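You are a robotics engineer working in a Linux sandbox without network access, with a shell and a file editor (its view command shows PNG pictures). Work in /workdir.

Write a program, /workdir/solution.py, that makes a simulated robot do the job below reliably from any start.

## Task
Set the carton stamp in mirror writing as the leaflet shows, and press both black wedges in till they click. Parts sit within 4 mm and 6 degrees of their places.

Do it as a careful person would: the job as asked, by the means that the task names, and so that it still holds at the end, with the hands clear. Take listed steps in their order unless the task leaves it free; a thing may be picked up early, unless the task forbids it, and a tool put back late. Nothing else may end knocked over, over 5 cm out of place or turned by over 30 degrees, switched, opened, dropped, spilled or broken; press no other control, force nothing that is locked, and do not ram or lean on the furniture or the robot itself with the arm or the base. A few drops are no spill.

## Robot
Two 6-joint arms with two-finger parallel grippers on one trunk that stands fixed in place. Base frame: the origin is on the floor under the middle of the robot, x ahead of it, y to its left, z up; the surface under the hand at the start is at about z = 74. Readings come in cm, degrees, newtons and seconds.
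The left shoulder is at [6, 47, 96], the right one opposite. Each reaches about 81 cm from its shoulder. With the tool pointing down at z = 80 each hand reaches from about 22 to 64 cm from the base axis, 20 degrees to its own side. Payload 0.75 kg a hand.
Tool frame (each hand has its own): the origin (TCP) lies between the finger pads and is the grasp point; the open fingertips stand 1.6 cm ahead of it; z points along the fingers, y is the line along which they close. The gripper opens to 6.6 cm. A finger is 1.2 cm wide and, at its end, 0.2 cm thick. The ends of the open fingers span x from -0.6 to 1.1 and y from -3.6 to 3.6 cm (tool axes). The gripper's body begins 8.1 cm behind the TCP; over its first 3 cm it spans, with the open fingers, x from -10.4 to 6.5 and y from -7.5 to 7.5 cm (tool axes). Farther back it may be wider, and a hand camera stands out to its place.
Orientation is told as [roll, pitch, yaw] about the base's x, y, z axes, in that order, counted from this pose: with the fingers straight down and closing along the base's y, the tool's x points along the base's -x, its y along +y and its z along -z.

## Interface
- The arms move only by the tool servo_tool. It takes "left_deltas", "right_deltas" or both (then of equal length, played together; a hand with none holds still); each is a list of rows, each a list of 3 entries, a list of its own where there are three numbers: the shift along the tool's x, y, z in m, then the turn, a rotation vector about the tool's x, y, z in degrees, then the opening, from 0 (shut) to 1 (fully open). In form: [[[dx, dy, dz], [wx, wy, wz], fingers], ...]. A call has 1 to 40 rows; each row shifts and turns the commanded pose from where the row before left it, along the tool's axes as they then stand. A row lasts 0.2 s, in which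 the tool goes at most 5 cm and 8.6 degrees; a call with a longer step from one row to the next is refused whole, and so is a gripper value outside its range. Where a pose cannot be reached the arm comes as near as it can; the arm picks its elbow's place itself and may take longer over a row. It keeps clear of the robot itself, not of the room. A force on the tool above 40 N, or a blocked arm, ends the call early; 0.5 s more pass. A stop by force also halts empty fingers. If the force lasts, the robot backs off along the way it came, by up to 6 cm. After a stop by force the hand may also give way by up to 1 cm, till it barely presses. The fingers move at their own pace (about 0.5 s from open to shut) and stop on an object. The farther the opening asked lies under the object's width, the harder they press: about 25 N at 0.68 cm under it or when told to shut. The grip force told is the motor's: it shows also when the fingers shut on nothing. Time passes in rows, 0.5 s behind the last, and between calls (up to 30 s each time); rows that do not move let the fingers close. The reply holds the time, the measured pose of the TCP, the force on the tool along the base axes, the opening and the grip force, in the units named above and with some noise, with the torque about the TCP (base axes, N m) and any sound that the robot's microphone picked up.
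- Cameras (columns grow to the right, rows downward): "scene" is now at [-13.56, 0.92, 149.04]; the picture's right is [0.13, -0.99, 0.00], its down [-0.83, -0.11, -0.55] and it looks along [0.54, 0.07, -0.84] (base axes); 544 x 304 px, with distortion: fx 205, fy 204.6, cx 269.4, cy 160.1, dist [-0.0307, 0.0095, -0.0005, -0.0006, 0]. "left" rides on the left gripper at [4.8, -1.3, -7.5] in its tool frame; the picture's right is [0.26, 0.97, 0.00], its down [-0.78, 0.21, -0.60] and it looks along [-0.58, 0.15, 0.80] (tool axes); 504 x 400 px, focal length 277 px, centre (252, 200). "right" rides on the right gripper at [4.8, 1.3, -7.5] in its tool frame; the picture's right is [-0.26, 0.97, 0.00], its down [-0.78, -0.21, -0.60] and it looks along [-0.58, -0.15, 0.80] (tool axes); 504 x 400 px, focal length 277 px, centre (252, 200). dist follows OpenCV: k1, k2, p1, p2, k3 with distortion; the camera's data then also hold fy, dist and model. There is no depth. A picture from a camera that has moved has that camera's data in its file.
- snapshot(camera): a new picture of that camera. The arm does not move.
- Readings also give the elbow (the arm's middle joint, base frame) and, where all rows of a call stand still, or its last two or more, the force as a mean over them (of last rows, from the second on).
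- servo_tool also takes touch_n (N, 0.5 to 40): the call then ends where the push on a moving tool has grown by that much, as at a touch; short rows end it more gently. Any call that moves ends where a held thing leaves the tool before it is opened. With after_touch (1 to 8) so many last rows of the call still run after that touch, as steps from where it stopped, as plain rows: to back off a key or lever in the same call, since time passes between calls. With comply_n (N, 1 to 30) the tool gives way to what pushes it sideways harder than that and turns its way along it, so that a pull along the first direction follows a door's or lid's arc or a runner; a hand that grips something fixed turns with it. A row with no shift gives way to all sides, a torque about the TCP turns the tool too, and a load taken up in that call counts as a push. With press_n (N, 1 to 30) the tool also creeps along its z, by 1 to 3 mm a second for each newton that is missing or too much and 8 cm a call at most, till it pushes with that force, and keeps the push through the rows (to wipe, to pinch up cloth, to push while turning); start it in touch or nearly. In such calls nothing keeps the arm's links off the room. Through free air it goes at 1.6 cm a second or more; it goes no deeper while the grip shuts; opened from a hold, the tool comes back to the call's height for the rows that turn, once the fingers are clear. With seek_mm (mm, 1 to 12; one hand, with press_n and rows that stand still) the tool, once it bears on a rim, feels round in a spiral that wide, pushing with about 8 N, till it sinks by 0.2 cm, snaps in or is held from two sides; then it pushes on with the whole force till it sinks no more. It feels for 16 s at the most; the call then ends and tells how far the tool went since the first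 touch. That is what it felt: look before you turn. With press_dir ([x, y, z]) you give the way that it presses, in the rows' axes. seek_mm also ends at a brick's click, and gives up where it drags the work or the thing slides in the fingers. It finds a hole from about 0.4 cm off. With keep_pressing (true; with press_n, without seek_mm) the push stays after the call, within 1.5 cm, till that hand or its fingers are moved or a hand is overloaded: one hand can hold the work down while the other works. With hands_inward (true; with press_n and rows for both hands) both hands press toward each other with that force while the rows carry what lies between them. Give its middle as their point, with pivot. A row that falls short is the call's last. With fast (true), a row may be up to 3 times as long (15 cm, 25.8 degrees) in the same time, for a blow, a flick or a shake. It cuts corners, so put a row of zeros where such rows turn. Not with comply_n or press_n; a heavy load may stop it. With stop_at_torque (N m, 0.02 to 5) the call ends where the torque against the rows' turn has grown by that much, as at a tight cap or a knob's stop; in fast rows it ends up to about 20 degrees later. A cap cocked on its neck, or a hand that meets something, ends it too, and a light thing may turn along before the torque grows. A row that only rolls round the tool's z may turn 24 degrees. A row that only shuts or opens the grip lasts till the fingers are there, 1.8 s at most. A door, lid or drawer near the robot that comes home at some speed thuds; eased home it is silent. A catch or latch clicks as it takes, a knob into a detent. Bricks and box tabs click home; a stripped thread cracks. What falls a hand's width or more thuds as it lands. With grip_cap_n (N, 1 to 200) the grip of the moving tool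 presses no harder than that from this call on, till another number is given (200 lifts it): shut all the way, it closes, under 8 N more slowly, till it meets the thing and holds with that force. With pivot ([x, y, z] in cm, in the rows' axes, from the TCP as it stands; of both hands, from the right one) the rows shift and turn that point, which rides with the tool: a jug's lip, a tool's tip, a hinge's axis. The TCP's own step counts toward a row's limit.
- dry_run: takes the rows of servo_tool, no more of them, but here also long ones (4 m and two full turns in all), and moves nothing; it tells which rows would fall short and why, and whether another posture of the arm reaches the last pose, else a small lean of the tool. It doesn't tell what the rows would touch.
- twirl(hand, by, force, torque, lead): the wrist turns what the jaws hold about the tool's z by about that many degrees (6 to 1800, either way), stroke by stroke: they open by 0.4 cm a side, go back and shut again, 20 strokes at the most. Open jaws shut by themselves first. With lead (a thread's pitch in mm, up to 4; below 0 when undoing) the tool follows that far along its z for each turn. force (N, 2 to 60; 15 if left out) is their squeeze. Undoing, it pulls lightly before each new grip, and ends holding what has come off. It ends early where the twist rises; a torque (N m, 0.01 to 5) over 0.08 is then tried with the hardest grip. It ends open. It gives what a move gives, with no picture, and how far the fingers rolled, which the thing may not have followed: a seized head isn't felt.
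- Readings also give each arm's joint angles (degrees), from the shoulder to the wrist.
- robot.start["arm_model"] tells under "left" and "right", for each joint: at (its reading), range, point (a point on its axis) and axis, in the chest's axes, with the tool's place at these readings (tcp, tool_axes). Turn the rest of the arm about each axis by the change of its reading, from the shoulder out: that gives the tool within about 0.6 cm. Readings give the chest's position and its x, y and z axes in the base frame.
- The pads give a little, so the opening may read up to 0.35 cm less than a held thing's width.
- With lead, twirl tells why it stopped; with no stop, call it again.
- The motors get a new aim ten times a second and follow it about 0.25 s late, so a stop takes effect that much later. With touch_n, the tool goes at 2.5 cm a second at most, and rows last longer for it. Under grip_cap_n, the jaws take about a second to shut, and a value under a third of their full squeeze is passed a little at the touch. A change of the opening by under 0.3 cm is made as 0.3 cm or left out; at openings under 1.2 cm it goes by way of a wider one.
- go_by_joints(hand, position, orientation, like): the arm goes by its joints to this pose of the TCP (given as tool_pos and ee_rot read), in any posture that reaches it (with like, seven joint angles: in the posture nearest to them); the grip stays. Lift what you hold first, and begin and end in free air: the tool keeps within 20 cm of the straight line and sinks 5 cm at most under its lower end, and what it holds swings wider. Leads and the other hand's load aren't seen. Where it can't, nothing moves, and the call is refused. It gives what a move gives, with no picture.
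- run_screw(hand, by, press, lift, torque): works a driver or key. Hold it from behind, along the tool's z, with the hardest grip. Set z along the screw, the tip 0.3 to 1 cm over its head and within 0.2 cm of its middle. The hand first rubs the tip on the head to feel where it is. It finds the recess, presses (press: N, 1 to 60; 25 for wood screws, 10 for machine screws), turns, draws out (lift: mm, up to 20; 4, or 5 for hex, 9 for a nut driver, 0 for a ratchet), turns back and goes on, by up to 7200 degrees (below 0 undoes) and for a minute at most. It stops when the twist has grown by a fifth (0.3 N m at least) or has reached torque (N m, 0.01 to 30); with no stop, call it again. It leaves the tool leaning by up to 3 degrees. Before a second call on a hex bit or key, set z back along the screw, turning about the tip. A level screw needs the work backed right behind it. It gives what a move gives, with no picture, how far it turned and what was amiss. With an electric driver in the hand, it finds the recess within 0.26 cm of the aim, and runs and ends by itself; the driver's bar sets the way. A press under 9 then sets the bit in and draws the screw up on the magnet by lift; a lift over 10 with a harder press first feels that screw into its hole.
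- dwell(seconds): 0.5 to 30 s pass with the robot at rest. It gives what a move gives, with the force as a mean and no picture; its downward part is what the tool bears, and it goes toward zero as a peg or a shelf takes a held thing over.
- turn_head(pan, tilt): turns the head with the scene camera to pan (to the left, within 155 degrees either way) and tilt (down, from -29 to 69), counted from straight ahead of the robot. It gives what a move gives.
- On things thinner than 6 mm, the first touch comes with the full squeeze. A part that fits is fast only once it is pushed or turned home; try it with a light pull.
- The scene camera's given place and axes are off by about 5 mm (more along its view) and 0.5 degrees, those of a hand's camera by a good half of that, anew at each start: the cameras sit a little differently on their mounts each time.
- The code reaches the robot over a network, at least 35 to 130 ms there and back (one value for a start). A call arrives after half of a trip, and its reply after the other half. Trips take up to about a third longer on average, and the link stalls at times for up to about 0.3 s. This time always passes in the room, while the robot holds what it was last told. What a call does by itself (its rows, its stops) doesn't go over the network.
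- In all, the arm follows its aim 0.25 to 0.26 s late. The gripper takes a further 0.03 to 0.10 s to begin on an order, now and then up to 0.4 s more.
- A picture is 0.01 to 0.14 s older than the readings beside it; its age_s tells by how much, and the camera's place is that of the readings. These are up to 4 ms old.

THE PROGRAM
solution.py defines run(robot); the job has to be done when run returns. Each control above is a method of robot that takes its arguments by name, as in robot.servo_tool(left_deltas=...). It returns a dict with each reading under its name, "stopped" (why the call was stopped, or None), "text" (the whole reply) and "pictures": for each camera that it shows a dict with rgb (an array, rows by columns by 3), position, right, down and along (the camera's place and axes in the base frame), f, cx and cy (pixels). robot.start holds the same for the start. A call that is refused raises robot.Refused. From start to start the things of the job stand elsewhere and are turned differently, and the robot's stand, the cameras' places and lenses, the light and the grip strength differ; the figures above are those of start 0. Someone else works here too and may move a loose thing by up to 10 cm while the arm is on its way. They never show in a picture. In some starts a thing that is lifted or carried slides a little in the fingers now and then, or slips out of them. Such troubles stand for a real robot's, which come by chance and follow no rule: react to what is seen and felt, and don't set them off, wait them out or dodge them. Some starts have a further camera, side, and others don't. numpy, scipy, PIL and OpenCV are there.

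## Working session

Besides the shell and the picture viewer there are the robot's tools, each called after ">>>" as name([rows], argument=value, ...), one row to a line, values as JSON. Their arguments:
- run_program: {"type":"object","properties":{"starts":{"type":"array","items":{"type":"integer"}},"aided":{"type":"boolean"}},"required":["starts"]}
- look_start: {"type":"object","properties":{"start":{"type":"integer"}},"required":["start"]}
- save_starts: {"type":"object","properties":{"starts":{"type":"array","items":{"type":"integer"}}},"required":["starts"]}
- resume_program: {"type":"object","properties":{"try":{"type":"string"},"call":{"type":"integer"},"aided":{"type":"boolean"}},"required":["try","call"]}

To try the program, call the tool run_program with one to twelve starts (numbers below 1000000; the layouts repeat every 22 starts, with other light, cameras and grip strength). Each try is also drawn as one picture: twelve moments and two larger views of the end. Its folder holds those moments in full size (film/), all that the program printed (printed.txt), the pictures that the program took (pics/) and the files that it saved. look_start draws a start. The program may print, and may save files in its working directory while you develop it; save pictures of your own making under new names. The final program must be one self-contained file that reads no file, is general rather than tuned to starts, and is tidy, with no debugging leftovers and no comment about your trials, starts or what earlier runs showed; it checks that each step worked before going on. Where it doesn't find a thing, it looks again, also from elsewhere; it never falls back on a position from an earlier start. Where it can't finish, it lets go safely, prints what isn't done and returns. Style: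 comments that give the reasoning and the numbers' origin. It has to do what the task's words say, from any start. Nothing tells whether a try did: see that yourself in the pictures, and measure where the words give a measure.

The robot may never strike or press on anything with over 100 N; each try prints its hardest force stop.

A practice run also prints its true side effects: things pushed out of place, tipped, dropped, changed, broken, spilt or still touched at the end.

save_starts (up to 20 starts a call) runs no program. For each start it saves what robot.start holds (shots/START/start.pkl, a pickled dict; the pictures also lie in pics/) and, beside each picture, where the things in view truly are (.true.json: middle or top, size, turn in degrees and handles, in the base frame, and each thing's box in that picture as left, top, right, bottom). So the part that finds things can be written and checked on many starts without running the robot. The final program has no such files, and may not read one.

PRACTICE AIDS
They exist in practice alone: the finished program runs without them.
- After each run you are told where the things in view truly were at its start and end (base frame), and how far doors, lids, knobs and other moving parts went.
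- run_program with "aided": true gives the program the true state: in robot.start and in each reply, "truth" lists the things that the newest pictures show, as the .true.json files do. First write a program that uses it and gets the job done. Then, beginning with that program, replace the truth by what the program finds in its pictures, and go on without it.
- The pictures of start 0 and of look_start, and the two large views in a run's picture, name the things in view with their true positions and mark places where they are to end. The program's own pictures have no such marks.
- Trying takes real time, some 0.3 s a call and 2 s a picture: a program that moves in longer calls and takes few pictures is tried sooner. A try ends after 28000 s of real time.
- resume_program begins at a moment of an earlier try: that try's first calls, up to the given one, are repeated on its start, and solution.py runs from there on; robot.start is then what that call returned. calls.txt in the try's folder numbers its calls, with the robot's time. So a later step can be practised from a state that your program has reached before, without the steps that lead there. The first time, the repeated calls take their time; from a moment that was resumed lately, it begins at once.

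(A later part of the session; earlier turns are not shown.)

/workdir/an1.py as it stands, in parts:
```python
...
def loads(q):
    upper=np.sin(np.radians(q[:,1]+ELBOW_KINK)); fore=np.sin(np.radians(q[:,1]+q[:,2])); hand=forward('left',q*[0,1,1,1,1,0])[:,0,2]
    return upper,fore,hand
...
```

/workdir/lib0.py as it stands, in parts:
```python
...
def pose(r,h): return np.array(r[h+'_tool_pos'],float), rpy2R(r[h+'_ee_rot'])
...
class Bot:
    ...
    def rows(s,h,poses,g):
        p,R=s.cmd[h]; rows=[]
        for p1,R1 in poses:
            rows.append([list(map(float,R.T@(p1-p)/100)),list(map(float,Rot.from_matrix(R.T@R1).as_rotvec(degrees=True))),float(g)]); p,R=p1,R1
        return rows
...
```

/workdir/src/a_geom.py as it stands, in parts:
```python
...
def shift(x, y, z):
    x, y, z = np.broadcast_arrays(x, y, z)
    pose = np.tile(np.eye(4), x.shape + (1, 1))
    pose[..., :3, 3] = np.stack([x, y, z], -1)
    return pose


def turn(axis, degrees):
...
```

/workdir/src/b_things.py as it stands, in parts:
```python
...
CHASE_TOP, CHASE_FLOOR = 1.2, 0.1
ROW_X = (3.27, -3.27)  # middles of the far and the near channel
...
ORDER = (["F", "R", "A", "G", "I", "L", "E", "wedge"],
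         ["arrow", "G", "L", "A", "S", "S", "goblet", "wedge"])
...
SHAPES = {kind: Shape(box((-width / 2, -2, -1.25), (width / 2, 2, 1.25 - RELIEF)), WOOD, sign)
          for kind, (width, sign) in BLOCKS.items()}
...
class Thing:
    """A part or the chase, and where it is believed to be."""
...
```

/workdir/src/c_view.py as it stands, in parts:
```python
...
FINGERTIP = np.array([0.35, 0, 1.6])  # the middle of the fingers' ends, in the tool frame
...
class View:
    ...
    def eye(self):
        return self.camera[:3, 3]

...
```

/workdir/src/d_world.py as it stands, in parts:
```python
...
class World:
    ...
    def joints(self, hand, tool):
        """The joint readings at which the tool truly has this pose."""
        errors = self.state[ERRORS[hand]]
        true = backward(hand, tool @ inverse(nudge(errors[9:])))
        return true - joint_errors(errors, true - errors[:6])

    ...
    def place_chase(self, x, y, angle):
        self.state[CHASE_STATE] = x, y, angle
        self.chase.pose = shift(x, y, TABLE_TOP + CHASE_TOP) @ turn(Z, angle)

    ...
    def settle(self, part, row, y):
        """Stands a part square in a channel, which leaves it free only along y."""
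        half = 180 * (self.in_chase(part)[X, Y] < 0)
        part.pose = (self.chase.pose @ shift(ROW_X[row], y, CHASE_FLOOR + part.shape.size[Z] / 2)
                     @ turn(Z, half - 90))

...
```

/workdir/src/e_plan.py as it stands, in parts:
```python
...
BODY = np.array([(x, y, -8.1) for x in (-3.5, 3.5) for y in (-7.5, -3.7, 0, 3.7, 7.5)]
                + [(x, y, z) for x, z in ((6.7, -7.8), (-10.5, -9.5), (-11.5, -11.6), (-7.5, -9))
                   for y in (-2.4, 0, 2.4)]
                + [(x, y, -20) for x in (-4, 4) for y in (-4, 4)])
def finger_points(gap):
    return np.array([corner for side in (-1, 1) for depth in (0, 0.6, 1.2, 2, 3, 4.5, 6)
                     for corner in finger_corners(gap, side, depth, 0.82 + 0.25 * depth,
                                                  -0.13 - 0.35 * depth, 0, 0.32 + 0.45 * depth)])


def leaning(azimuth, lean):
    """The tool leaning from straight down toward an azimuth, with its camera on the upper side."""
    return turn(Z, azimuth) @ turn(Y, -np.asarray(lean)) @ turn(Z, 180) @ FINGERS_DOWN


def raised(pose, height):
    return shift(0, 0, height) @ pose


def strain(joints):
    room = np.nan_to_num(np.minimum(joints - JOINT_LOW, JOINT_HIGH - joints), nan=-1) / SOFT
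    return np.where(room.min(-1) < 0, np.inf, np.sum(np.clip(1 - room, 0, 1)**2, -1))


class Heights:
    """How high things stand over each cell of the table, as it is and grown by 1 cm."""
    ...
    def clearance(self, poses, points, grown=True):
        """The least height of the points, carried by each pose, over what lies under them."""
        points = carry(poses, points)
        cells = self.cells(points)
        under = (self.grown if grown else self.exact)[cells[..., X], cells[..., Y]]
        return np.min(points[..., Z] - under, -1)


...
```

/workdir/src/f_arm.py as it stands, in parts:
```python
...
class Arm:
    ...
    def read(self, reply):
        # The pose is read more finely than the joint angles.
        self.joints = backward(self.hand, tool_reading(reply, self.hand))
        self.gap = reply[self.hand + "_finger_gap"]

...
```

```bash
cd /workdir && cat src/g_job.py; cat build.py; cat dev_tail.py
```

```text
# ---------------------------------------------------------------------------------------------
# The job. There is no room for fingers between seated blocks, so the left hand sets each block
# into the free left end of its channel and pushes it along toward the yellow bar. Every step is
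# chosen from what was last seen, so a mishap only leads to some more steps.
# ---------------------------------------------------------------------------------------------
CELLS = np.stack(grid(np.arange(23, 78, 2.0), np.arange(-54, 55, 2.0), [TABLE_TOP + 1.2]), 1)
PATIENCE = 24  # steps without another part coming home; a wedge takes about 7


class Stuck(Exception):
    """The job cannot be finished."""


def around(place, radius):
    """Weights for the table's cells, highest near a place."""
    return 1 / (1 + (np.linalg.norm(CELLS[:, :2] - place[:2], axis=1) / radius)**4)


def hovering(tool):
    """A pose drawn back from a grip, from which the camera sees the whole part."""
    return raised(tool @ shift(0, 0, -2), 2.2)


class Job:
    def __init__(self, robot):
        self.world = World()
        self.arms = {hand: Arm(robot, hand, self.world) for hand in SIDE}
        self.arm = self.arms["left"]  # the one at work
        self.awkward = []  # parts that the filled chase would put out of reach

    def use(self, hand):
        """Sets an arm to work, once the other one is out of its way."""
        for self.arm in sorted(self.arms.values(), key=lambda arm: arm.hand == hand):
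            if self.arm.hand != hand:
                self.arm.park()
        return self.arm

    # ----- Looking -----

    def in_sight(self, arm, cameras):
        """For each camera pose, the cells on which a part would show whole and near enough."""
        local = carry(inverse(cameras), CELLS)
        pixels = local[..., :2] / np.maximum(local[..., 2:], 0.3) * arm.focal + arm.centre
        column, row = np.moveaxis(np.clip(pixels, 0, np.array(arm.free.shape[::-1]) - 1), -1, 0)
        # A part reaches some 3 cm from its middle.
        return ((arm.free[row.astype(int), column.astype(int)] * local[..., Z] > 3 * arm.focal)
                & (np.linalg.norm(local, axis=-1) < FAR - 6))

    def view_most(self, weights, hands, levels):
        """Looks from where most of the weighted cells show. Returns those that did."""
        heights, options = Heights(self.world), []
        x, y, z, lean, spin = grid(np.arange(32, 70, 6), np.arange(-48, 49, 6), levels,
                                   [20, 35, 50], [-30, 0, 30])
        places = np.c_[x, y, TABLE_TOP + z]
        for hand in hands:
            arm = self.arms[hand]
            tools = shift(*places.T) @ leaning(bearing(hand, places) + spin, lean)
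            tools = tools[(rate(self.world, hand, tools, heights, FULL_GAP) < 0.1)
                          & (heights.clearance(tools, finger_points(FULL_GAP)) > 4)]
            # Changing arms takes time, and looking again from the same place tells nothing new.
            score = (self.in_sight(arm, tools @ arm.mount) @ weights * (1 + (arm is self.arm))
                     * np.clip(apart(arm.tool(), tools)[0] / 10, 0, 1))
            options.append((score.max(), hand, tools[np.argmax(score)]))
        _, hand, tool = max(options, key=lambda option: option[0])
        arm = self.use(hand)
        arm.travel(self.world.joints(hand, tool), FULL_GAP)
        arm.look()
        return self.in_sight(arm, arm.tool() @ arm.mount)

    def search(self, found, weights, most, levels=(16, 23)):
        """Looks over the table, the weightiest cells first, till found() or for most views."""
        for _ in range(most):
            if found():
                break
            weights = weights * (1 - 0.9 * self.view_most(weights, SIDE, levels))
        return found()

    def survey(self):
        world = self.world
        if not self.search(lambda: world.chase is not None, around(np.array([54, 0]), 12), 8):
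            raise Stuck("the chase was not found")
        weights = np.ones(len(CELLS))
        for hand in sorted(SIDE, key=lambda hand: hand != self.arm.hand):
            # Each arm begins by setting its errors right on the chase.
            if hand not in world.last_joints:
                weights *= 1 - 0.9 * self.view_most(around(world.chase.place, 12), [hand], [16])
        self.search(world.all_known, weights * (1 - 0.9 * around(world.chase.place, 10)), 12)
        for part in world.loose:
            if world.over_chase(part.place, 14):
                now, later = (rate_taking(world, part, Heights(world, world.loose, filled))[0].min()
                              for filled in (False, True))
                if later > now + 3:
                    self.awkward.append(part)

    def inspect(self, part):
        """Looks at a block's sign or along a wedge's chamfers, from near by. True if it shows."""
        heights = Heights(self.world)
        azimuth, lean = grid(np.arange(0, 360, 10), np.arange(-10, 66, 5))
        tools = shift(*part.place) @ leaning(azimuth, lean) @ shift(3, 0, -7)
        sight = tools[:, :3, :3] @ [-0.47, 0, 0.88]
        if part.kind == "wedge":
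            cost = 4 * np.abs(np.abs(sight @ part.pose[:3, Y]) - 0.7)
        else:
            cost = 4 * (1 + sight @ part.pose[:3, Z])
        cost += 10 * np.clip(0.65 + sight[:, Z], 0, 1)  # the table is to be behind it
        for earlier in part.sights:
            cost += 10 * np.clip(sight @ earlier - 0.85, 0, 1)
        cost[heights.clearance(tools, finger_points(FULL_GAP)) < 1.5] = np.inf
        cost = cost + [rate(self.world, hand, tools, heights, FULL_GAP)
                       + 0.3 * (hand != self.arm.hand) for hand in SIDE]
        k, best = np.unravel_index(np.argmin(cost), cost.shape)
        part.sights.append(sight[best])
        if not np.isfinite(cost.min()):
            return False
        arm = self.use(list(SIDE)[k])
        arm.travel(self.world.joints(arm.hand, tools[best]), FULL_GAP)
        return part in arm.look()

    def find(self, kind):
        """The loose parts of a kind, after a search for any that has gone or is not known."""
        world = self.world

        def known():
            return [part for part in world.loose if part.kind == kind]

        if world.lost:
            self.search(world.all_known, sum(around(place, 9) for place in world.lost), 6, (9, 16))
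            world.lost.clear()
        for most, levels in ((8, (16, 23)), (20, (9, 16))):
            # A block that was misread from afar shows as one too many of another kind.
            for part in list(world.loose):
                if not known() and world.count(part.kind) > 0 and part in world.loose:
                    self.inspect(part)
            if self.search(known, np.ones(len(CELLS)), most, levels):
                return known()
        raise Stuck(f"no loose '{kind}' was found")

    # ----- Handling -----

    def pick(self, move):
        """Takes a part up. False if a close look shows that it does not lie as planned."""
        world, part = self.world, move.part
        arm, kind, planned = self.use(move.hand), part.kind, part.pose
        arm.travel(world.joints(arm.hand, hovering(move.tool())), FULL_GAP)
        if part not in arm.look():
            if part in world.loose and not self.inspect(part):
                world.forget(part)
            return False
        if part.doubtful:
            self.inspect(part)
            return False
        if part.kind in EITHER_WAY_ROUND and part.pose[:3, Y] @ planned[:3, Y] < 0:
            part.pose = part.pose @ turn(Z, 180)
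        distance, angle = apart(planned, part.pose)
        if part.kind != kind or distance > 2 or angle > 15:
            return False
        tool = move.tool()
        arm.opening = min((move.width + move.room) / FULL_GAP, 1.0)
        arm.glide([hovering(tool), tool @ shift(0, 0, -0.8), tool])
        arm.trim(tool, 0.2)
        arm.grip(0)
        # The pads give by up to 0.35 cm, and a sign's relief may not count.
        excess, askew = arm.gap - move.width, apart(move.grip, move.square)[1]
        if not -0.55 < excess < 0.2 + 0.04 * askew:
            arm.grip(move.width + move.room)
            raise Upset("the jaws have not met the part as planned")
        world.loose.remove(part)
        world.held, arm.in_hand = part, inverse(arm.tool()) @ part.pose
        if excess > 0.2:
            raise Upset("the part is held askew")
        # The jaws have squared and centred the part, and left it where it was along their faces.
        arm.in_hand[:3, :3], arm.in_hand[Y, 3] = move.square[:3, :3].T, 0
        arm.rise(3)
        return True

    def let_go(self, room):
        part, self.world.held, self.arm.in_hand = self.world.held, None, None
        self.arm.grip(self.arm.gap + room)
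        return part

    def set_down(self, goal):
        """Stands the held part on the table."""
        world, arm = self.world, self.arm
        arm.travel(world.joints(arm.hand, raised(goal @ inverse(arm.in_hand), 2.5)))
        arm.look()
        tool = goal @ inverse(arm.in_hand)
        arm.glide([raised(tool, 1.5), raised(tool, -0.1)], free=False)
        part = self.let_go(1.6)
        part.pose, part.sights, part.lead = goal, [], min(part.lead, 1.2)
        world.loose.append(part)
        if part in self.awkward:
            self.awkward.remove(part)
        arm.rise(3.5)

    def put_aside(self):
        """Sets the held part down wherever the hand can, however it has come to hold it."""
        world, arm = self.world, self.arm
        heights = Heights(world)
        poses, cost = table_poses(world.held.kind, heights)
        tools = poses @ inverse(arm.in_hand)
        cost += rate(world, arm.hand, tools, heights, arm.gap + 1.6) + 20 * np.abs(tools[:, Z, Y])
        if not np.isfinite(cost.min()):
            raise Upset("no place for the part")
        self.set_down(poses[np.argmin(cost)])

    def load(self, row):
        """Sets the held part into its channel, aiming anew if it has slid or lands on the rim."""
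        world, arm, part = self.world, self.arm, self.world.held
        seats, seat_cost = loading_poses(world, part.kind, row)

        def tool(height):
            return raised(world.chase.pose @ seat @ inverse(arm.in_hand), height)

        for attempt in range(5):
            cost = seat_cost + rate_loading(world, world.chase.pose @ seats @ inverse(arm.in_hand),
                                            Heights(world))
            if not np.isfinite(cost.min()):
                break
            seat = seats[np.argmin(cost)]
            if attempt == 0:
                arm.travel(world.joints(arm.hand, tool(2.7)))
            else:
                arm.glide([tool(2.7)])
            arm.look()
            distance, angle = apart(arm.tool(), tool(2.7))
            if distance > 0.8 or angle > 4:
                continue
            # The channel is 0.1 cm wider than a block, and its rim has a chamfer of 0.15 cm.
            arm.glide([tool(2.3), tool(1.55)])
            arm.trim(tool(1.55), [0.08, 0.2, 0.3])
            arm.glide([tool(-0.1)], pace=0.5, free=False)
            arm.look()
            local = world.in_chase(part)
            if local[Z, 3] < seat[Z, 3] + 0.35 and apart(local, seat)[1] < 7:
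                world.rows[row].append(self.let_go(0.8))
                world.settle(part, row, local[Y, 3])
                arm.rise(2.4)
                return
            arm.rise(2)
        raise Upset("the part does not go into the channel")

    def push(self, row, goal):
        """Pushes the row along with the left fingertip, till its last block ends at goal.

        The open hand is rolled so that the other finger passes over the letters. The tip dips
        into the channel, as a narrow block would tip over if it were pushed high up.
        """
        world, arm = self.world, self.use("left")
        start = world.left_face(world.rows[row][-1]) + 0.35
        y = np.linspace(start, min(goal, start), 12)
        z = CHASE_FLOOR + np.clip(1.2 - 0.8 * (ROW_END - 0.45 - y), 0.45, 1.2)
        lean, roll = grid(np.arange(15, 41, 2.5), np.arange(22, 36, 2))
        tools = (world.chase.pose @ shift(ROW_X[row], y, z) @ turn(X, -roll[:, None])
                 @ leaning(0, lean[:, None]) @ shift(0.13, FULL_GAP / 2, -FINGERTIP[Z]))
        room = Heights(world).clearance(tools, BODY).min(1)
        cost = (strain(world.joints("left", tools)).max(1) + np.abs(lean - 28) / 30
                + np.abs(roll - 25) / 20 + np.clip(2.5 - room, 0, 2.5)**2)
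        tools = tools[np.argmin(cost)]
        if apart(arm.tool(), tools[0])[0] > 8:
            arm.travel(world.joints("left", raised(tools[0], 2.5)), FULL_GAP)
        arm.opening = 1.0
        arm.glide([raised(tools[0], 2.2), tools[0]], pace=2)
        arm.glide(tools[1:], pace=0.8, free=False)
        for part in world.rows[row][::-1]:
            goal = min(goal, world.left_face(part)) - part.shape.size[X]
            world.settle(part, row, goal + 0.1 + part.shape.size[X] / 2)
        back = shift(*0.5 * world.chase.pose[:3, Y]) @ tools[-1]
        arm.glide([back, raised(back, 4)], pace=2)

    def block_home(self, row):
        world, part = self.world, self.world.rows[row][-1]
        # The left hand does not reach to the yellow bar, so a row's first blocks go only as far
        # as its fourth one's place, and push each other home.
        kinds = ORDER[row][:max(4, len(world.rows[row]))]
        goal = sum(SHAPES[kind].size[X] for kind in kinds) - ROW_END
        self.push(row, goal - 0.1)
        if part in self.arm.look() or self.inspect(part):
            part.home = world.left_face(part) < goal + (0.2 if len(kinds) == 7 else 0.5)
        else:
            world.forget(part)

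    def wedge_home(self, row):
        """Presses a wedge in with the shut fingertips, as upright as the arm can bear on it."""
        world, arm, part = self.world, self.use("left"), self.world.rows[row][-1]
        lean, spin = grid(np.arange(0, 50, 2.0), [90, 180, 270])

        def tools():
            top = part.place + [0, 0, part.shape.top + 0.1]
            turned = leaning(bearing("left", top), lean) @ turn(Z, spin)
            # The lowest edge of the fingers' ends, 0.3 to 0.5 cm off their middle, is to touch.
            edge = FINGERTIP - 0.4 * turned[:, Z, :3] * [1, 1, 0] / np.sin(np.radians(lean + 1))[:, None]
            return shift(*top) @ turned @ shift(*-edge.T)

        # Under load the shoulder's aim runs 6 degrees ahead, and must stay within its range.
        best = np.argmin(rate(world, "left", tools(), Heights(world, [part]), 0) + lean / 10
                         + np.clip(np.nan_to_num(world.joints("left", tools())[:, 1]) - 57, 0, 20))
        arm.travel(world.joints("left", raised(tools()[best], 3)), FULL_GAP)
        if part not in arm.look():
            world.forget(part)
            return
        clicks = arm.clicks
        try:
            arm.grip(0)
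            arm.glide([raised(tools()[best], 1), tools()[best]])
            arm.trim(tools()[best], 0.2)
            # Push fits take 6 to 30 N.
            arm.press([8, 15, 20, 24, 28, 31])
        finally:
            part.home = arm.clicks > clicks
        arm.rise(3)

    # ----- The order of things -----

    def next_move(self, parts, row, due):
        """The cheapest move for one of these parts or else for a neighbour that hems them in."""
        world = self.world
        moves = [plan(world, part, row, part.kind == due) for part in parts]
        if any(moves):
            return min(filter(None, moves), key=lambda move: move.cost)
        # The hand comes from the nearer shoulder, and needs room on that side.
        place = parts[0].place
        away = min((shoulder(hand) - place for hand in SIDE), key=np.linalg.norm)
        way = place + 5 * away / np.linalg.norm(away)
        for other in sorted(world.loose, key=lambda other: np.linalg.norm(other.place - way)):
            if other not in parts and np.linalg.norm(other.place - way) < 13:
                if move := plan(world, other, row, False):
                    return move
        raise Stuck(f"no grip was found for the '{parts[0].kind}'")

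    def advance(self, row):
        """Takes the next step toward filling a row."""
        world = self.world
        if world.held is not None:
            return self.put_aside()
        if world.rows[row] and not world.rows[row][-1].home:
            last = world.rows[row][-1]
            return self.wedge_home(row) if last.kind == "wedge" else self.block_home(row)
        kind = ORDER[row][len(world.rows[row])]
        parts = self.find(kind)
        fallen = [part for part in world.loose if world.over_chase(part.place, 0)]
        if len(fallen) == 1 and fallen[0].kind == kind and world.stands_in(fallen[0], row):
            world.loose.remove(fallen[0])
            return world.rows[row].append(fallen[0])
        first = fallen or [part for part in self.awkward if part in world.loose]
        move = self.next_move(first[:1] or parts, row, kind if len(fallen) < 2 else None)
        if move.part.kind == "wedge" and move.part.doubtful:
            self.inspect(move.part)
        elif self.pick(move):
            if move.goal is None:
                self.load(row)
            else:
                self.set_down(move.goal)

    def recover(self):
        """Draws the hand back after an upset, and notes where a part has slipped out."""
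        world, arm = self.world, self.arm
        for _ in range(2):
            try:
                if world.held is not None:
                    arm.grip(0)
                arm.rise(4)
                return
            except Upset:
                if world.held is not None and arm.gap < 0.9:
                    world.lost.append(arm.tool()[:3, 3])
                    world.held = arm.in_hand = None

    def do(self):
        self.survey()
        for row, parts in enumerate(self.world.rows):
            steps = np.zeros(len(ORDER[row]) + 1, int)
            while (count := sum(part.home for part in parts)) < len(ORDER[row]):
                steps[count] += 1
                if steps[count] > PATIENCE:
                    raise Stuck(f"the '{ORDER[row][count]}' would not come home")
                try:
                    self.advance(row)
                except Upset:
                    self.recover()

    def withdraw(self):
        for self.arm in self.arms.values():
            self.arm.park()


def run(robot):
    job = Job(robot)
    try:
        job.do()
    except Stuck as trouble:
        print("Not done:", trouble)
    job.withdraw()
import sys, glob, pickle, zlib, base64
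# build.py final | dev [extra.py] [run_dir call]
src=''.join(open(f).read() for f in sorted(glob.glob('/workdir/src/?_*.py')))
a=sys.argv[1:]
if a[0]!='final':
    tail=open('/workdir/dev_tail.py').read(); extra=''
    if len(a)>1 and a[1]!='-': extra=open(a[1]).read()
    if len(a)>2:
        L=pickle.loads(zlib.decompress(open(a[2]+'/log.pkl','rb').read())); n=int(a[3])
        m=[m for m in L['marks'] if m[0]==n][0]; enc=lambda b:base64.b64encode(zlib.compress(b)).decode()
        extra+=f"\nRESUME=({n},'{enc(m[2])}','{enc(pickle.dumps(L['free']))}')\n"; print('resume at',m[:2])
    src+=tail.replace('#EXTRA',extra)
open('/workdir/solution.py','w').write(src); compile(src,'s','exec')


# ======================= DEV ONLY =======================
import sys, types, pickle, time, traceback, base64, zlib
_m = types.ModuleType('sol'); sys.modules['sol'] = _m
for _c in (Thing, World, Arm, Job, Move, View):
    _c.__module__ = 'sol'; setattr(_m, _c.__name__, _c)
def _gs(self): return {k: (None if k == 'robot' else (True if k == 'view' and v is not None else v)) for k, v in self.__dict__.items() if k != 'free'}
Arm.__getstate__ = _gs
np.set_printoptions(precision=2, suppress=True, linewidth=200)
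LOG = dict(calls=[], looks=[], marks=[], follows=[], lines=[])
class Rec:
    def __init__(self, robot, n=0): self.r, self.start, self.Refused, self.n, self.truth, self.t = robot, robot.start, robot.Refused, n, None, 0
    def __getattr__(self, name):
        def call(**kw):
            r = getattr(self.r, name)(**kw); self.n += 1
            self.t = r.get('t', self.t)
            d = {k: v for k, v in r.items() if k != 'pictures'}
            if name == 'snapshot':
                d['pic'] = {k: v for k, v in r['pictures'][kw['camera']].items() if k != 'rgb'}; self.truth = r.get('truth')
            else: self.truth = d.pop('truth', self.truth)
            LOG['calls'].append((self.n, name, {k: (len(v) if 'deltas' in k else v) for k, v in kw.items()}, d))
            if name != 'snapshot':
                if r['stopped']: say('   STOP', r['stopped'])
                for l in r['text'].split('\n'):
                    if not l.startswith(('left_', 'right_', 't:', 'chest', 'head', 'left joints', 'right joints', 'stopped')): say('   TEXT', l[:200])
            r.pop('truth', None)
            return r
        return call
def say(*a):
    LOG['lines'].append(f"{REC.n:4d} " + ' '.join(str(x) for x in a))
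def tname(n): return {'arrow block':'arrow','goblet block':'goblet','locking wedge':'wedge','stamp chase':'chase'}.get(n) or (n.split()[1].upper() if n.startswith('letter') else n)
def _wrap(cls, name, before=None, after=None):
    f = getattr(cls, name)
    def g(self, *a, **k):
        c = before(self, *a, **k) if before else None
        r = f(self, *a, **k)
        if after: after(self, c, r, *a, **k)
        return r
    setattr(cls, name, g)
def _lb(self): return pickle.dumps(self), time.process_time()
def _la(self, c, r):
    W = self.world; errs = []
    for t in ([W.chase] if W.chase else []) + list(r):
        T = [x for x in (REC.truth or []) if tname(x['name']) == t.kind]
        if T:
            x = min(T, key=lambda x: np.linalg.norm(x['centre'] - t.place)); d = t.place - x['centre']
            if t.kind == 'wedge' and t is not W.held and t in W.loose:
                errs.append(f"[lead {t.lead:.1f} tilt {x['tilt']} z{t.pose[2, 2]:.0f} dyaw {(heading(t.pose, Y) - 90 - x['yaw'] + 180) % 360 - 180:.0f}]")
            if np.linalg.norm(d) > (0.3 if t is W.held else 0.5 if t is W.chase else 1.0): errs.append(f"{t.kind}{'*' if t is W.held else ''}{d.round(1)}")
    LOG['looks'].append(dict(n=REC.n, hand=self.hand, before=c[0], after=pickle.dumps(self), truth=REC.truth))
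    say('  look', self.hand[0], ' '.join(t.kind[:2] for t in r), '|', *errs, f"{time.process_time() - c[1]:.1f}s" if time.process_time() - c[1] > 1.5 else '')
_wrap(Arm, 'look', _lb, _la)
def _fb(self, path, *a, **k): return self.joints.copy(), self.aim.copy()
def _fa(self, c, r, path, free=True, fast=False):
    path = np.atleast_2d(path)
    LOG['follows'].append(dict(n=REC.n, hand=self.hand, q0=c[0], aim0=c[1], path=path[-12:], q=self.joints.copy(), aim=self.aim.copy(), free=free, fast=fast, ok=True, held=self.in_hand is not None))
_wrap(Arm, 'follow', _fb, _fa)
Upset.__init__ = lambda s, m: (say('   UPSET', m), Exception.__init__(s, m))[1]
_wrap(World, 'read_sign', lambda s, v, pa, p: p.kind, lambda s, c, r, v, pa, p: say('   REREAD', c, p.kind, p.place) if c != p.kind and p in s.loose else None)
_wrap(World, 'forget', lambda s, p: say('   FORGET', p.kind, p.place))
_wrap(Arm, 'trim', lambda s, *a: REC.n, lambda s, c, r, tool, tol: say('   trim', REC.n - c, s.tool()[:3, 3] - tool[:3, 3]) if REC.n - c > 1 else None)
_wrap(Arm, 'grip', None, lambda s, c, r, gap: say('   grip', s.gap) if gap == 0 else None)
def _mark(name):
    def b(self, *a, **k):
        LOG['marks'].append((REC.n, name, pickle.dumps(self)))
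        desc = []
        for x in a:
            if isinstance(x, Move): desc.append(f"{x.part.kind} {x.part.place.round(1)} {x.hand} w{x.width} sk{apart(x.grip, x.square)[1]:.0f} cost {x.cost:.1f} q{self.world.joints(x.hand, x.tool()).round()} goal {None if x.goal is None else x.goal[:3, 3].round(1)}")
            elif isinstance(x, Thing): desc.append(f"{x.kind} {x.place.round(1)} sure {x.lead:.1f}")
            elif isinstance(x, (str, int, float)): desc.append(x if not isinstance(x, float) else round(x, 2))
        say(name.upper(), *desc)
    _wrap(Job, name, b, lambda s, c, r, *a, **k: say(' ', name, '->', r) if r is False else None)
for _n in 'survey inspect pick set_down load block_home wedge_home recover put_aside'.split():
    if hasattr(Job, _n): _mark(_n)
_wrap(Job, 'advance', lambda s, row: LOG['marks'].append((REC.n, 'advance', pickle.dumps(s))))
def dev_main(job):
    if RESUME: job.survey = lambda: None
    try: job.do()
    finally: job.withdraw()
Job.__getstate__ = lambda s: {k: v for k, v in s.__dict__.items() if k != 'survey'}
RESUME = None
#EXTRA
def run(robot):
    global REC
    REC = Rec(robot, RESUME[0] if RESUME else 0); t0 = time.process_time()
    try:
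        if RESUME:
            job = pickle.loads(zlib.decompress(base64.b64decode(RESUME[1])))
            for arm in job.arms.values():
                arm.robot = REC; arm.free = pickle.loads(zlib.decompress(base64.b64decode(RESUME[2])))[arm.hand].astype(np.float32)
        else: job = Job(REC)
        LOG['free'] = {h: a.free.round().astype(np.uint8) for h, a in job.arms.items()}
        dev_main(job)
    except Stuck as e:
        say('STUCK', e); print('Not done:', e)
    except Exception:
        say(traceback.format_exc()); print(traceback.format_exc()[-700:])
    print('calls', REC.n, 'looks', len(LOG['looks']), 't', REC.t, 'cpu', round(time.process_time() - t0), 'MB', __import__('resource').getrusage(0).ru_maxrss // 1024)
    open('log.txt', 'w').write('\n'.join(LOG['lines']) + '\n'); open('log.pkl', 'wb').write(zlib.compress(pickle.dumps(LOG)))
```

```bash
cd /workdir && sed -n 1,42p src/c_view.py; tail -12 src/b_things.py; cat sub.py; cat t7.py; cat dv.py; cat lg.py; ls runs | tail -12
```

```text
# ---------------------------------------------------------------------------------------------
# Pictures of the hand cameras. A thing is first matched by the colours that it would show, and
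# its pose is then fitted to its edges, which are found to a fraction of a pixel.
# ---------------------------------------------------------------------------------------------
FINGERTIP = np.array([0.35, 0, 1.6])  # the middle of the fingers' ends, in the tool frame

# How well a pixel's colour (column) agrees with the expected one (row). Shadow makes the chase
# dark and gloss makes a wedge grey, so those two agree in part. Red counts double, because it
# alone tells blocks of like size apart.
AGREEMENT = np.array([[1, 0, 0, 0, 0, 0], [0, 1, 0, 0.2, 0.2, 0], [0, 0, 2, 0, 0, 0],
                      [0, 0, 0, 1, 0.6, 0], [0, 0, 0, 0.6, 1, 0]])


def in_area(points):
    return np.all((points[..., :2] > WORK_AREA[0]) & (points[..., :2] < WORK_AREA[1]), -1)


def finger_corners(gap, side, depth, front, back, inner, outer):
    """A finger's cross-section at some depth behind its end."""
    return [(x, side * (gap / 2 + y), FINGERTIP[Z] - depth)
            for x in (front, back) for y in (inner, outer)]


def finger_hulls(gap):
    """Convex pieces that enclose the fingers, which widen from their ends like pyramids."""
    sections = [(0, 0.82, -0.13, 0, 0.32), (5, 1.87, -1.88, 0.3, 2.6), (7.6, 3.6, -3.2, 0.3, 4.5)]
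    return [np.array(finger_corners(gap, side, *sections[k])
                     + finger_corners(gap, side, *sections[k + 1]))
            for side in (-1, 1) for k in (0, 1)]


def finger_edges(gap):
    """The three edges of each finger that the hand's own camera sees against the room."""
    lines = []
    for side in (-1, 1):
        front, back = np.array([0.82, gap / 2, 1.6]), np.array([-0.13, gap / 2, 1.6])
        flank = front + [0, 0.32, 0]
        for start, end, outward in [(flank, flank + [0.53, 1.0, -2.5], (1, 1, 1)),
                                    (front, back, (0, -1, 1)),
                                    (back, back + [-1.22, 0.35, -3.5], (-1, -1, 0))]:
            points, tangents = along_edge(start, end, 0.2)
    def doubtful(self):
        sure = self.lead >= 1 if self.kind == "wedge" else self.read_from < 24
        return not sure and len(self.sights) < 3

    @property
    def shape(self):
        return SHAPES[self.kind]

    @property
    def place(self):
        return self.pose[:3, 3]

def sub(f,*pairs):
    s=open('/workdir/src/'+f).read()
    for a,b in zip(pairs[::2],pairs[1::2]):
        assert s.count(a)>=1,(f,a)
        s=s.replace(a,b)
    open('/workdir/src/'+f,'w').write(s)
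def between(f,start,end,new):
    s=open('/workdir/src/'+f).read(); i=s.index(start); j=s.index(end,i+1) if end else len(s)
    open('/workdir/src/'+f,'w').write(s[:i]+new+s[j:])
# re-run looks offline:  t7.py run scale cols calls...
exec(open('/workdir/ol.py').read())
R=Run(sys.argv[1]); ims=[]
for a_ in sys.argv[4:]:
    n=int(a_.rstrip('c')); a=R.before(n); t0=time.time(); ih=a.in_hand; seen=a.look(); W=a.world
    print(n,[t.kind for t in seen],'%.1fs'%(time.time()-t0),'' if ih is None else between(ih,a.in_hand))
    ims.append(draw(a,n,float(sys.argv[2]),a_.endswith('c')))
show('a',ims,int(sys.argv[3]))
# dv.py scale cols run:call[c],call.. ...
exec(open('/workdir/ol.py').read())
ims=[]
for a in sys.argv[3:]:
    name,ns=a.split(':'); R=Run('runs/'+name.replace('_','_start'))
    ims+=[draw(R.after(int(n.rstrip('c'))),name+' '+n,float(sys.argv[1]),n.endswith('c')) for n in ns.split(',')]
show('a',ims,int(sys.argv[2]))
# lg.py rundir [from to]: anomalies, or a condensed stretch
import sys,glob,re
d=glob.glob(f'/workdir/runs/{sys.argv[1]}')[0]; L=open(d+'/log.txt').read().split('\n')
def small(m): return '' if max(abs(float(v)) for v in m.group(2).split())<(1.0 if '*' in m.group(1) else 1.8) else m.group(0)
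def clean(l):
    l=re.sub(r'\[lead [^\]]*\]','',l) if len(sys.argv)<5 else l
    if ' look ' in l: l=re.sub(r'(\w+\*?)\[([-\d\. ]+)\]',small,l)
    return re.sub(r' +',' ',l).strip()[:170]
if len(sys.argv)>2:
    print(' / '.join(clean(l).rstrip(' |') for l in L if l[:4].strip().isdigit() and int(sys.argv[2])<=int(l[:4])<=int(sys.argv[3])))
else:
    last='';out=[];seen={};loads=[]
    for l in L:
        c=clean(l); w=c.split(' ')
        if len(w)<2 or not w[0].isdigit(): continue
        if w[1] in('PICK','LOAD','SET_DOWN','BLOCK_HOME','WEDGE_HOME','INSPECT','SURVEY'):
            ctx=w[1].lower()
            if w[1]=='LOAD': loads.append(0)
            if w[1]=='PICK':
                last=w[2]
                if 'sk0' not in c: out.append(f"{w[0]} askew {last} {re.search('sk[0-9]+',c).group(0)}")
            continue
        if w[1]=='look' and ctx=='load': loads[-1]+=1
        if w[1] in('grip','RECOVER','trim','PUT_ASIDE','pick','inspect') or (w[1]=='look' and not re.search(r'\| .*\[',c)): continue
        if w[1]=='look': c=w[0]+' off'+c.split('|')[1]
        key=re.sub(r'[-\d\. ]','',c)+ctx+last
        if key in seen: out[seen[key]]+=' +'+w[0] if out[seen[key]].count(' +')<6 else ''; continue
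        seen[key]=len(out); out.append(f"{c.replace('TEXT ','')[:110]} <{ctx} {last}>")
    print(d.split('/')[-1],'loads',''.join(str(min(n,9)) for n in loads)); print('\n'.join(out))
009_start0
010_start0
011_start0
012_start0
013_start0
014_start1
014_start10
014_start15
014_start17
014_start8
014_start9
015_start15
```

View /workdir/start0/pics/000_scene.png

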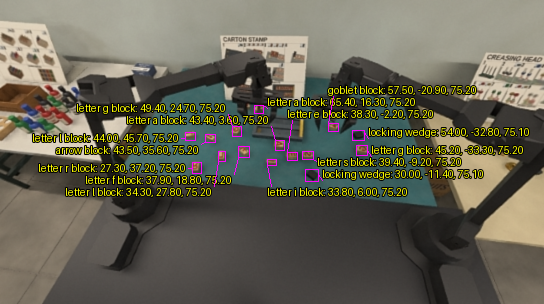

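```bash
cd /workdir && cat ol.py; cat > an9.py <<'E'
import pickle,zlib,glob,numpy as np
np.set_printoptions(precision=2,suppress=True,linewidth=200)
for d in sorted(glob.glob('runs/01[34]_*')):
    L=pickle.loads(zlib.decompress(open(d+'/log.pkl','rb').read()))
    ch=set(); w=[]
    for l in L['looks']:
        for t in l['truth'] or []:
            if t['name']=='stamp chase': ch.add((tuple(t['centre']),t['yaw']))
            if t['name']=='locking wedge' and 76<t['centre'][2]<78.2 and abs(t['centre'][0]-54)<5: 
                k=(tuple(t['centre']),t['yaw'],t['tilt'])
                if k not in [x[1] for x in w]: w.append((l['n'],k))
    print(d,ch); print('   ',w[:9])
E
python an9.py
```

```text
# offline helpers
import sys, types, pickle, zlib, glob, time, json
for f in sorted(glob.glob('/workdir/src/?_*.py')): exec(compile('\n'*0+open(f).read(),f,'exec'))
_m = types.ModuleType('sol'); sys.modules['sol'] = _m
for _c in (Thing, World, Arm, Job, Move, View): setattr(_m, _c.__name__, _c)
np.set_printoptions(precision=2,suppress=True,linewidth=190)
def tname(n): return {'arrow block':'arrow','goblet block':'goblet','locking wedge':'wedge','stamp chase':'chase'}.get(n) or (n.split()[1].upper() if n.startswith('letter') else n)
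class Run:
    def __init__(s,name):
        s.dir=name if '/' in name else glob.glob(f'/workdir/runs/{name}*')[0]
        s.L=pickle.loads(zlib.decompress(open(s.dir+'/log.pkl','rb').read()))
        s.calls={c[0]:c for c in s.L['calls']}; s.looks={l['n']:l for l in s.L['looks']}
        pics=sorted((f for f in glob.glob(s.dir+'/pics/*.png') if '/000_' not in f),key=lambda f:int(f.split('/')[-1].split('_')[0])); s.pics=dict(zip(sorted(s.looks)[::-1],pics[::-1]))
    def picture(s,n):
        h=s.looks[n]['hand']; return dict(s.calls[n][3]['pic'],rgb=cv2.imread(s.pics[n])[...,::-1].copy())
    def after(s,n):
        a=pickle.loads(s.looks[n]['after']); tool=a.tool(); a.view=View(s.picture(n),tool@a.mount,a.table)
        for hull in finger_hulls(a.gap): a.view.fill(a.view.colours,carry(tool,hull),HIDDEN,2)
        return a
    def before(s,n):
        a=pickle.loads(s.looks[n]['before']); p=s.picture(n)
        a.robot=types.SimpleNamespace(snapshot=lambda camera:{'pictures':{camera:p}})
        f=a.world.take_in; a.world.take_in=lambda view,*r:(setattr(a,'view',view),f(view,*r))[1]; return a
    def job(s,n): return pickle.loads([m for m in s.L['marks'] if m[0]==n][-1][2])
PAL=np.array([(0,110,110),(230,190,120),(255,0,0),(140,140,140),(20,20,60),(255,255,255)],np.uint8)
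def draw(a,label='',k=2,classes=False):
    view=a.view; im=cv2.resize(PAL[view.colours] if classes else (255*(view.rgb/255)**0.75).astype('u1'),None,fx=k,fy=k,interpolation=cv2.INTER_CUBIC)
    for t in a.world.things():
        P=t.shape.outline(carry(inverse(t.pose),view.eye[None])[0])[0]
        if t.kind=='chase': P=np.vstack([P,CHASE_MARKS[0]])
        for u in (view.pixels(carry(t.pose,P))+.5)*k:
            if 0<=u[0]<im.shape[1] and 0<=u[1]<im.shape[0]: im[int(u[1]),int(u[0])]=(255,0,255) if t.kind=='chase' else (0,255,0) if t.kind=='wedge' else (255,255,255) if not classes else (0,0,255)
    im=im[::-1,::-1].copy(); cv2.putText(im,str(label),(3,14),0,0.5,(255,255,0),1); return im
def show(n,ims,c=3):
    ims=list(ims); c=min(c,len(ims)); ims+=[ims[0]*0]*(-len(ims)%c); cv2.imwrite(f'/workdir/v/{n}.png',np.vstack([np.hstack(ims[i:i+c]) for i in range(0,len(ims),c)])[...,::-1])
runs/013_start0 {((54.0, 5.0, 75.2), -90.0)}
    [(188, ((57.2, 13.9, 77.6), 91.0, 1)), (192, ((57.3, 13.9, 77.1), 90.0, 0)), (201, ((57.3, 13.9, 77.0), 90.0, 0))]
runs/014_start1 {((54.0, 5.0, 75.2), -90.0)}
    [(362, ((57.4, 13.7, 77.8), 90.0, 1)), (366, ((57.3, 13.9, 77.1), 91.0, 0)), (375, ((57.3, 13.9, 77.0), 91.0, 0)), (629, ((50.9, 13.7, 77.9), 90.0, 0)), (633, ((50.7, 13.9, 77.1), 89.0, 0))]
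runs/014_start10 set()
    [(219, ((57.3, 3.7, 77.6), 90.0, 0)), (223, ((57.3, 3.9, 77.1), 90.0, 0)), (232, ((57.3, 3.9, 77.0), 90.0, 0))]
runs/014_start15 {((54.0, -5.0, 75.2), -90.0)}
    [(537, ((57.4, 3.7, 77.8), 91.0, 1)), (541, ((57.3, 3.9, 77.1), 89.0, 0)), (550, ((57.3, 3.9, 77.0), 89.0, 0)), (888, ((50.8, 3.7, 77.8), -90.0, 2)), (892, ((50.7, 3.9, 77.1), -89.0, 0))]
runs/014_start17 set()
    []
runs/014_start8 set()
    [(189, ((56.9, 14.0, 77.8), 90.0, 13)), (193, ((57.0, 13.8, 77.5), 92.0, 18)), (209, ((56.8, 13.9, 77.5), 92.0, 19)), (225, ((56.8, 13.9, 77.5), 91.0, 19)), (240, ((56.5, 13.9, 77.6), 90.0, 22)), (254, ((56.5, 13.9, 77.6), 88.0, 21)), (270, ((56.4, 13.9, 77.6), 92.0, 23)), (286, ((56.4, 13.9, 77.6), 88.0, 23)), (302, ((56.4, 13.9, 77.6), 86.0, 22))]
runs/014_start9 set()
    [(246, ((57.3, 3.9, 77.6), -89.0, 5)), (250, ((57.3, 3.9, 77.1), -91.0, 0)), (259, ((57.3, 3.9, 77.0), -90.0, 0))]
```

```bash
cd /workdir && cat > an10.py <<'E'
exec(open('/workdir/ol.py').read())
W=World(); W.chase=Thing('chase',np.eye(4))
for cy in (-5,0,5):
  W.place_chase(54,cy,0)
  for row in (0,1):
    W.rows=[[],[]]
    for r in range(row+1):
        y=-10
        for k in ORDER[r][:7+(r<row)]:
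            p=Thing(k,np.eye(4)); w=SHAPES[k].size[0]; W.settle(p,r,y+w/2); y+=w; W.rows[r].append(p)
    H=Heights(W); out=[]
    for lean in (15,25,35,40,45,50):
        best=[]
        for tip in (0,3,6):
            seat=W.chase.pose@shift(ROW_X[row],8.8,CHASE_FLOOR+1.8)@turn(Y,-tip)
            t=seat@leaning(-90,lean)@shift(*-FINGERTIP)
            q=W.joints('left',t); q2=W.joints('left',raised(t,2.7))
            best.append(f"{strain(q):.2f}")
            if tip==0: s=f"q{q.round()} body{H.clearance(t,BODY):.1f} fing{H.clearance(t,finger_points(4.8),False):.2f}"
        print(cy,row,lean,*best,s)
E
python an10.py | awk 'NR<=12 || (NR>24 && NR<=36)'
```

```text
-5 0 15 inf inf inf q[nan nan nan nan nan nan] body9.5 fing0.58
-5 0 25 inf inf 0.83 q[nan nan nan nan nan nan] body8.6 fing0.50
-5 0 35 inf 0.41 0.06 q[ 31.  70.  31.  33.  63. 109.] body6.0 fing0.42
-5 0 40 0.72 0.22 0.02 q[ 30.  68.  38.  41.  59. 103.] body4.6 fing0.39
-5 0 45 0.51 0.16 0.02 q[28. 67. 42. 48. 56. 96.] body3.3 fing0.36
-5 0 50 0.48 0.19 0.04 q[27. 67. 45. 56. 55. 89.] body1.9 fing0.33
-5 1 15 0.00 0.00 0.00 q[ 40.  61.  43.  13.  66. 126.] body8.8 fing0.58
-5 1 25 0.00 0.00 0.00 q[ 37.  56.  56.  24.  55. 115.] body8.6 fing0.50
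-5 1 35 0.00 0.00 0.00 q[ 34.  54.  65.  40.  48. 100.] body6.0 fing0.42
-5 1 40 0.00 0.00 0.00 q[33. 54. 68. 49. 46. 92.] body4.6 fing0.39
-5 1 45 0.00 0.00 0.00 q[32. 54. 70. 58. 45. 83.] body3.3 fing0.36
-5 1 50 0.00 0.00 0.00 q[31. 54. 72. 67. 46. 74.] body1.9 fing0.33
5 0 15 0.00 0.00 0.00 q[ 28.  61.  44.  14.  69. 114.] body9.5 fing0.58
5 0 25 0.00 0.00 0.00 q[ 25.  57.  54.  26.  61. 104.] body8.6 fing0.50
5 0 35 0.00 0.00 0.00 q[22. 56. 60. 40. 57. 92.] body6.0 fing0.42
5 0 40 0.00 0.00 0.00 q[20. 56. 62. 47. 56. 85.] body4.6 fing0.39
5 0 45 0.00 0.00 0.00 q[19. 57. 64. 54. 56. 79.] body3.3 fing0.36
5 0 50 0.00 0.00 0.00 q[18. 58. 65. 60. 57. 73.] body1.9 fing0.33
5 1 15 0.00 0.00 0.00 q[ 31.  47.  72.  16.  55. 113.] body8.8 fing0.58
5 1 25 0.00 0.00 0.00 q[ 28.  45.  78.  30.  49. 100.] body8.6 fing0.50
5 1 35 0.00 0.00 0.00 q[25. 45. 83. 46. 46. 84.] body6.0 fing0.42
5 1 40 0.00 0.00 0.00 q[23. 46. 84. 54. 47. 75.] body4.6 fing0.39
5 1 45 0.00 0.00 0.00 q[22. 47. 86. 62. 48. 68.] body3.3 fing0.36
5 1 50 0.00 0.00 0.00 q[20. 48. 87. 69. 50. 61.] body1.9 fing0.33
```

```bash
cd /workdir && cat > an11.py <<'E'
import pickle,zlib,glob,sys,numpy as np
for d in sorted(glob.glob('runs/'+sys.argv[1])):
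    L=pickle.loads(zlib.decompress(open(d+'/log.pkl','rb').read()))
    C={c[0]:c for c in L['calls']}
    for n,c in C.items():
        if 'snap' in str(c[3].get('heard')) or 'click' in str(c[3].get('heard')):
            print(d[5:],n,' | '.join(f"{np.round(C[k][3]['left_wrist_force']).astype(int).tolist()} {C[k][3]['left_tool_pos']}" for k in range(n-2,n+1) if 'left_wrist_force' in C[k][3]))
E
python an11.py '01[34]_*'; grep -h "wedge" runs/014_start15/log.txt | grep -v look | cut -c1-170 | head -12
```

```text
013_start0 197 [21, -14, 7] [57.58, 14.21, 80.4] | [-18, 12, 6] [57.68, 14.13, 80.42] | [18, -12, 20] [57.57, 14.2, 80.23]
014_start1 370 [-2, 1, -2] [57.26, 13.9, 80.58] | [-2, 2, 3] [57.19, 13.99, 80.51] | [17, -10, 13] [57.21, 13.97, 80.35]
014_start1 639 [1, -1, 8] [51.07, 13.84, 80.48] | [-8, 6, 14] [51.08, 13.8, 80.43] | [-12, 8, 19] [51.0, 13.92, 80.36]
014_start10 228 [4, -4, 3] [56.94, 4.02, 79.99] | [-6, 4, 10] [56.88, 4.06, 79.97] | [11, -9, 17] [56.85, 4.08, 79.87]
014_start15 546 [-4, 2, 5] [56.91, 4.05, 79.68] | [-9, 7, 12] [56.89, 4.12, 79.67] | [0, 0, 18] [56.89, 4.2, 79.58]
014_start15 897 [-7, 8, 7] [50.99, 4.14, 79.89] | [-7, 6, 13] [50.9, 4.26, 79.9] | [12, -12, 19] [50.89, 4.3, 79.85]
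014_start9 255 [1, 0, -3] [57.13, 4.36, 79.72] | [-9, 6, 3] [57.04, 4.43, 79.72] | [2, -2, 12] [57.0, 4.47, 79.59]
 512 INSPECT wedge [32.1 -2.9 75.1] sure 0.1
 514 PICK wedge [32.  -3.  75.1] right w4.0 sk0 cost 2.6 q[  51.   38.  115.  121.   28. -150.] goal [36.  10.  75.6]
 525 PICK wedge [36.  10.  75.6] left w2.2 sk0 cost 0.4 q[39. 55. 64. 24. 86. 42.] goal None
 862 PICK wedge [ 59.5 -25.4  75.1] right w3.2 sk0 cost 4.0 q[  17.   43.  101.  122.   19. -141.] goal [33. 13. 76.]
 873 PICK wedge [33. 13. 76.] left w2.2 sk0 cost 1.4 q[  34.   60.   65.   34.   98. -145.] goal None
```

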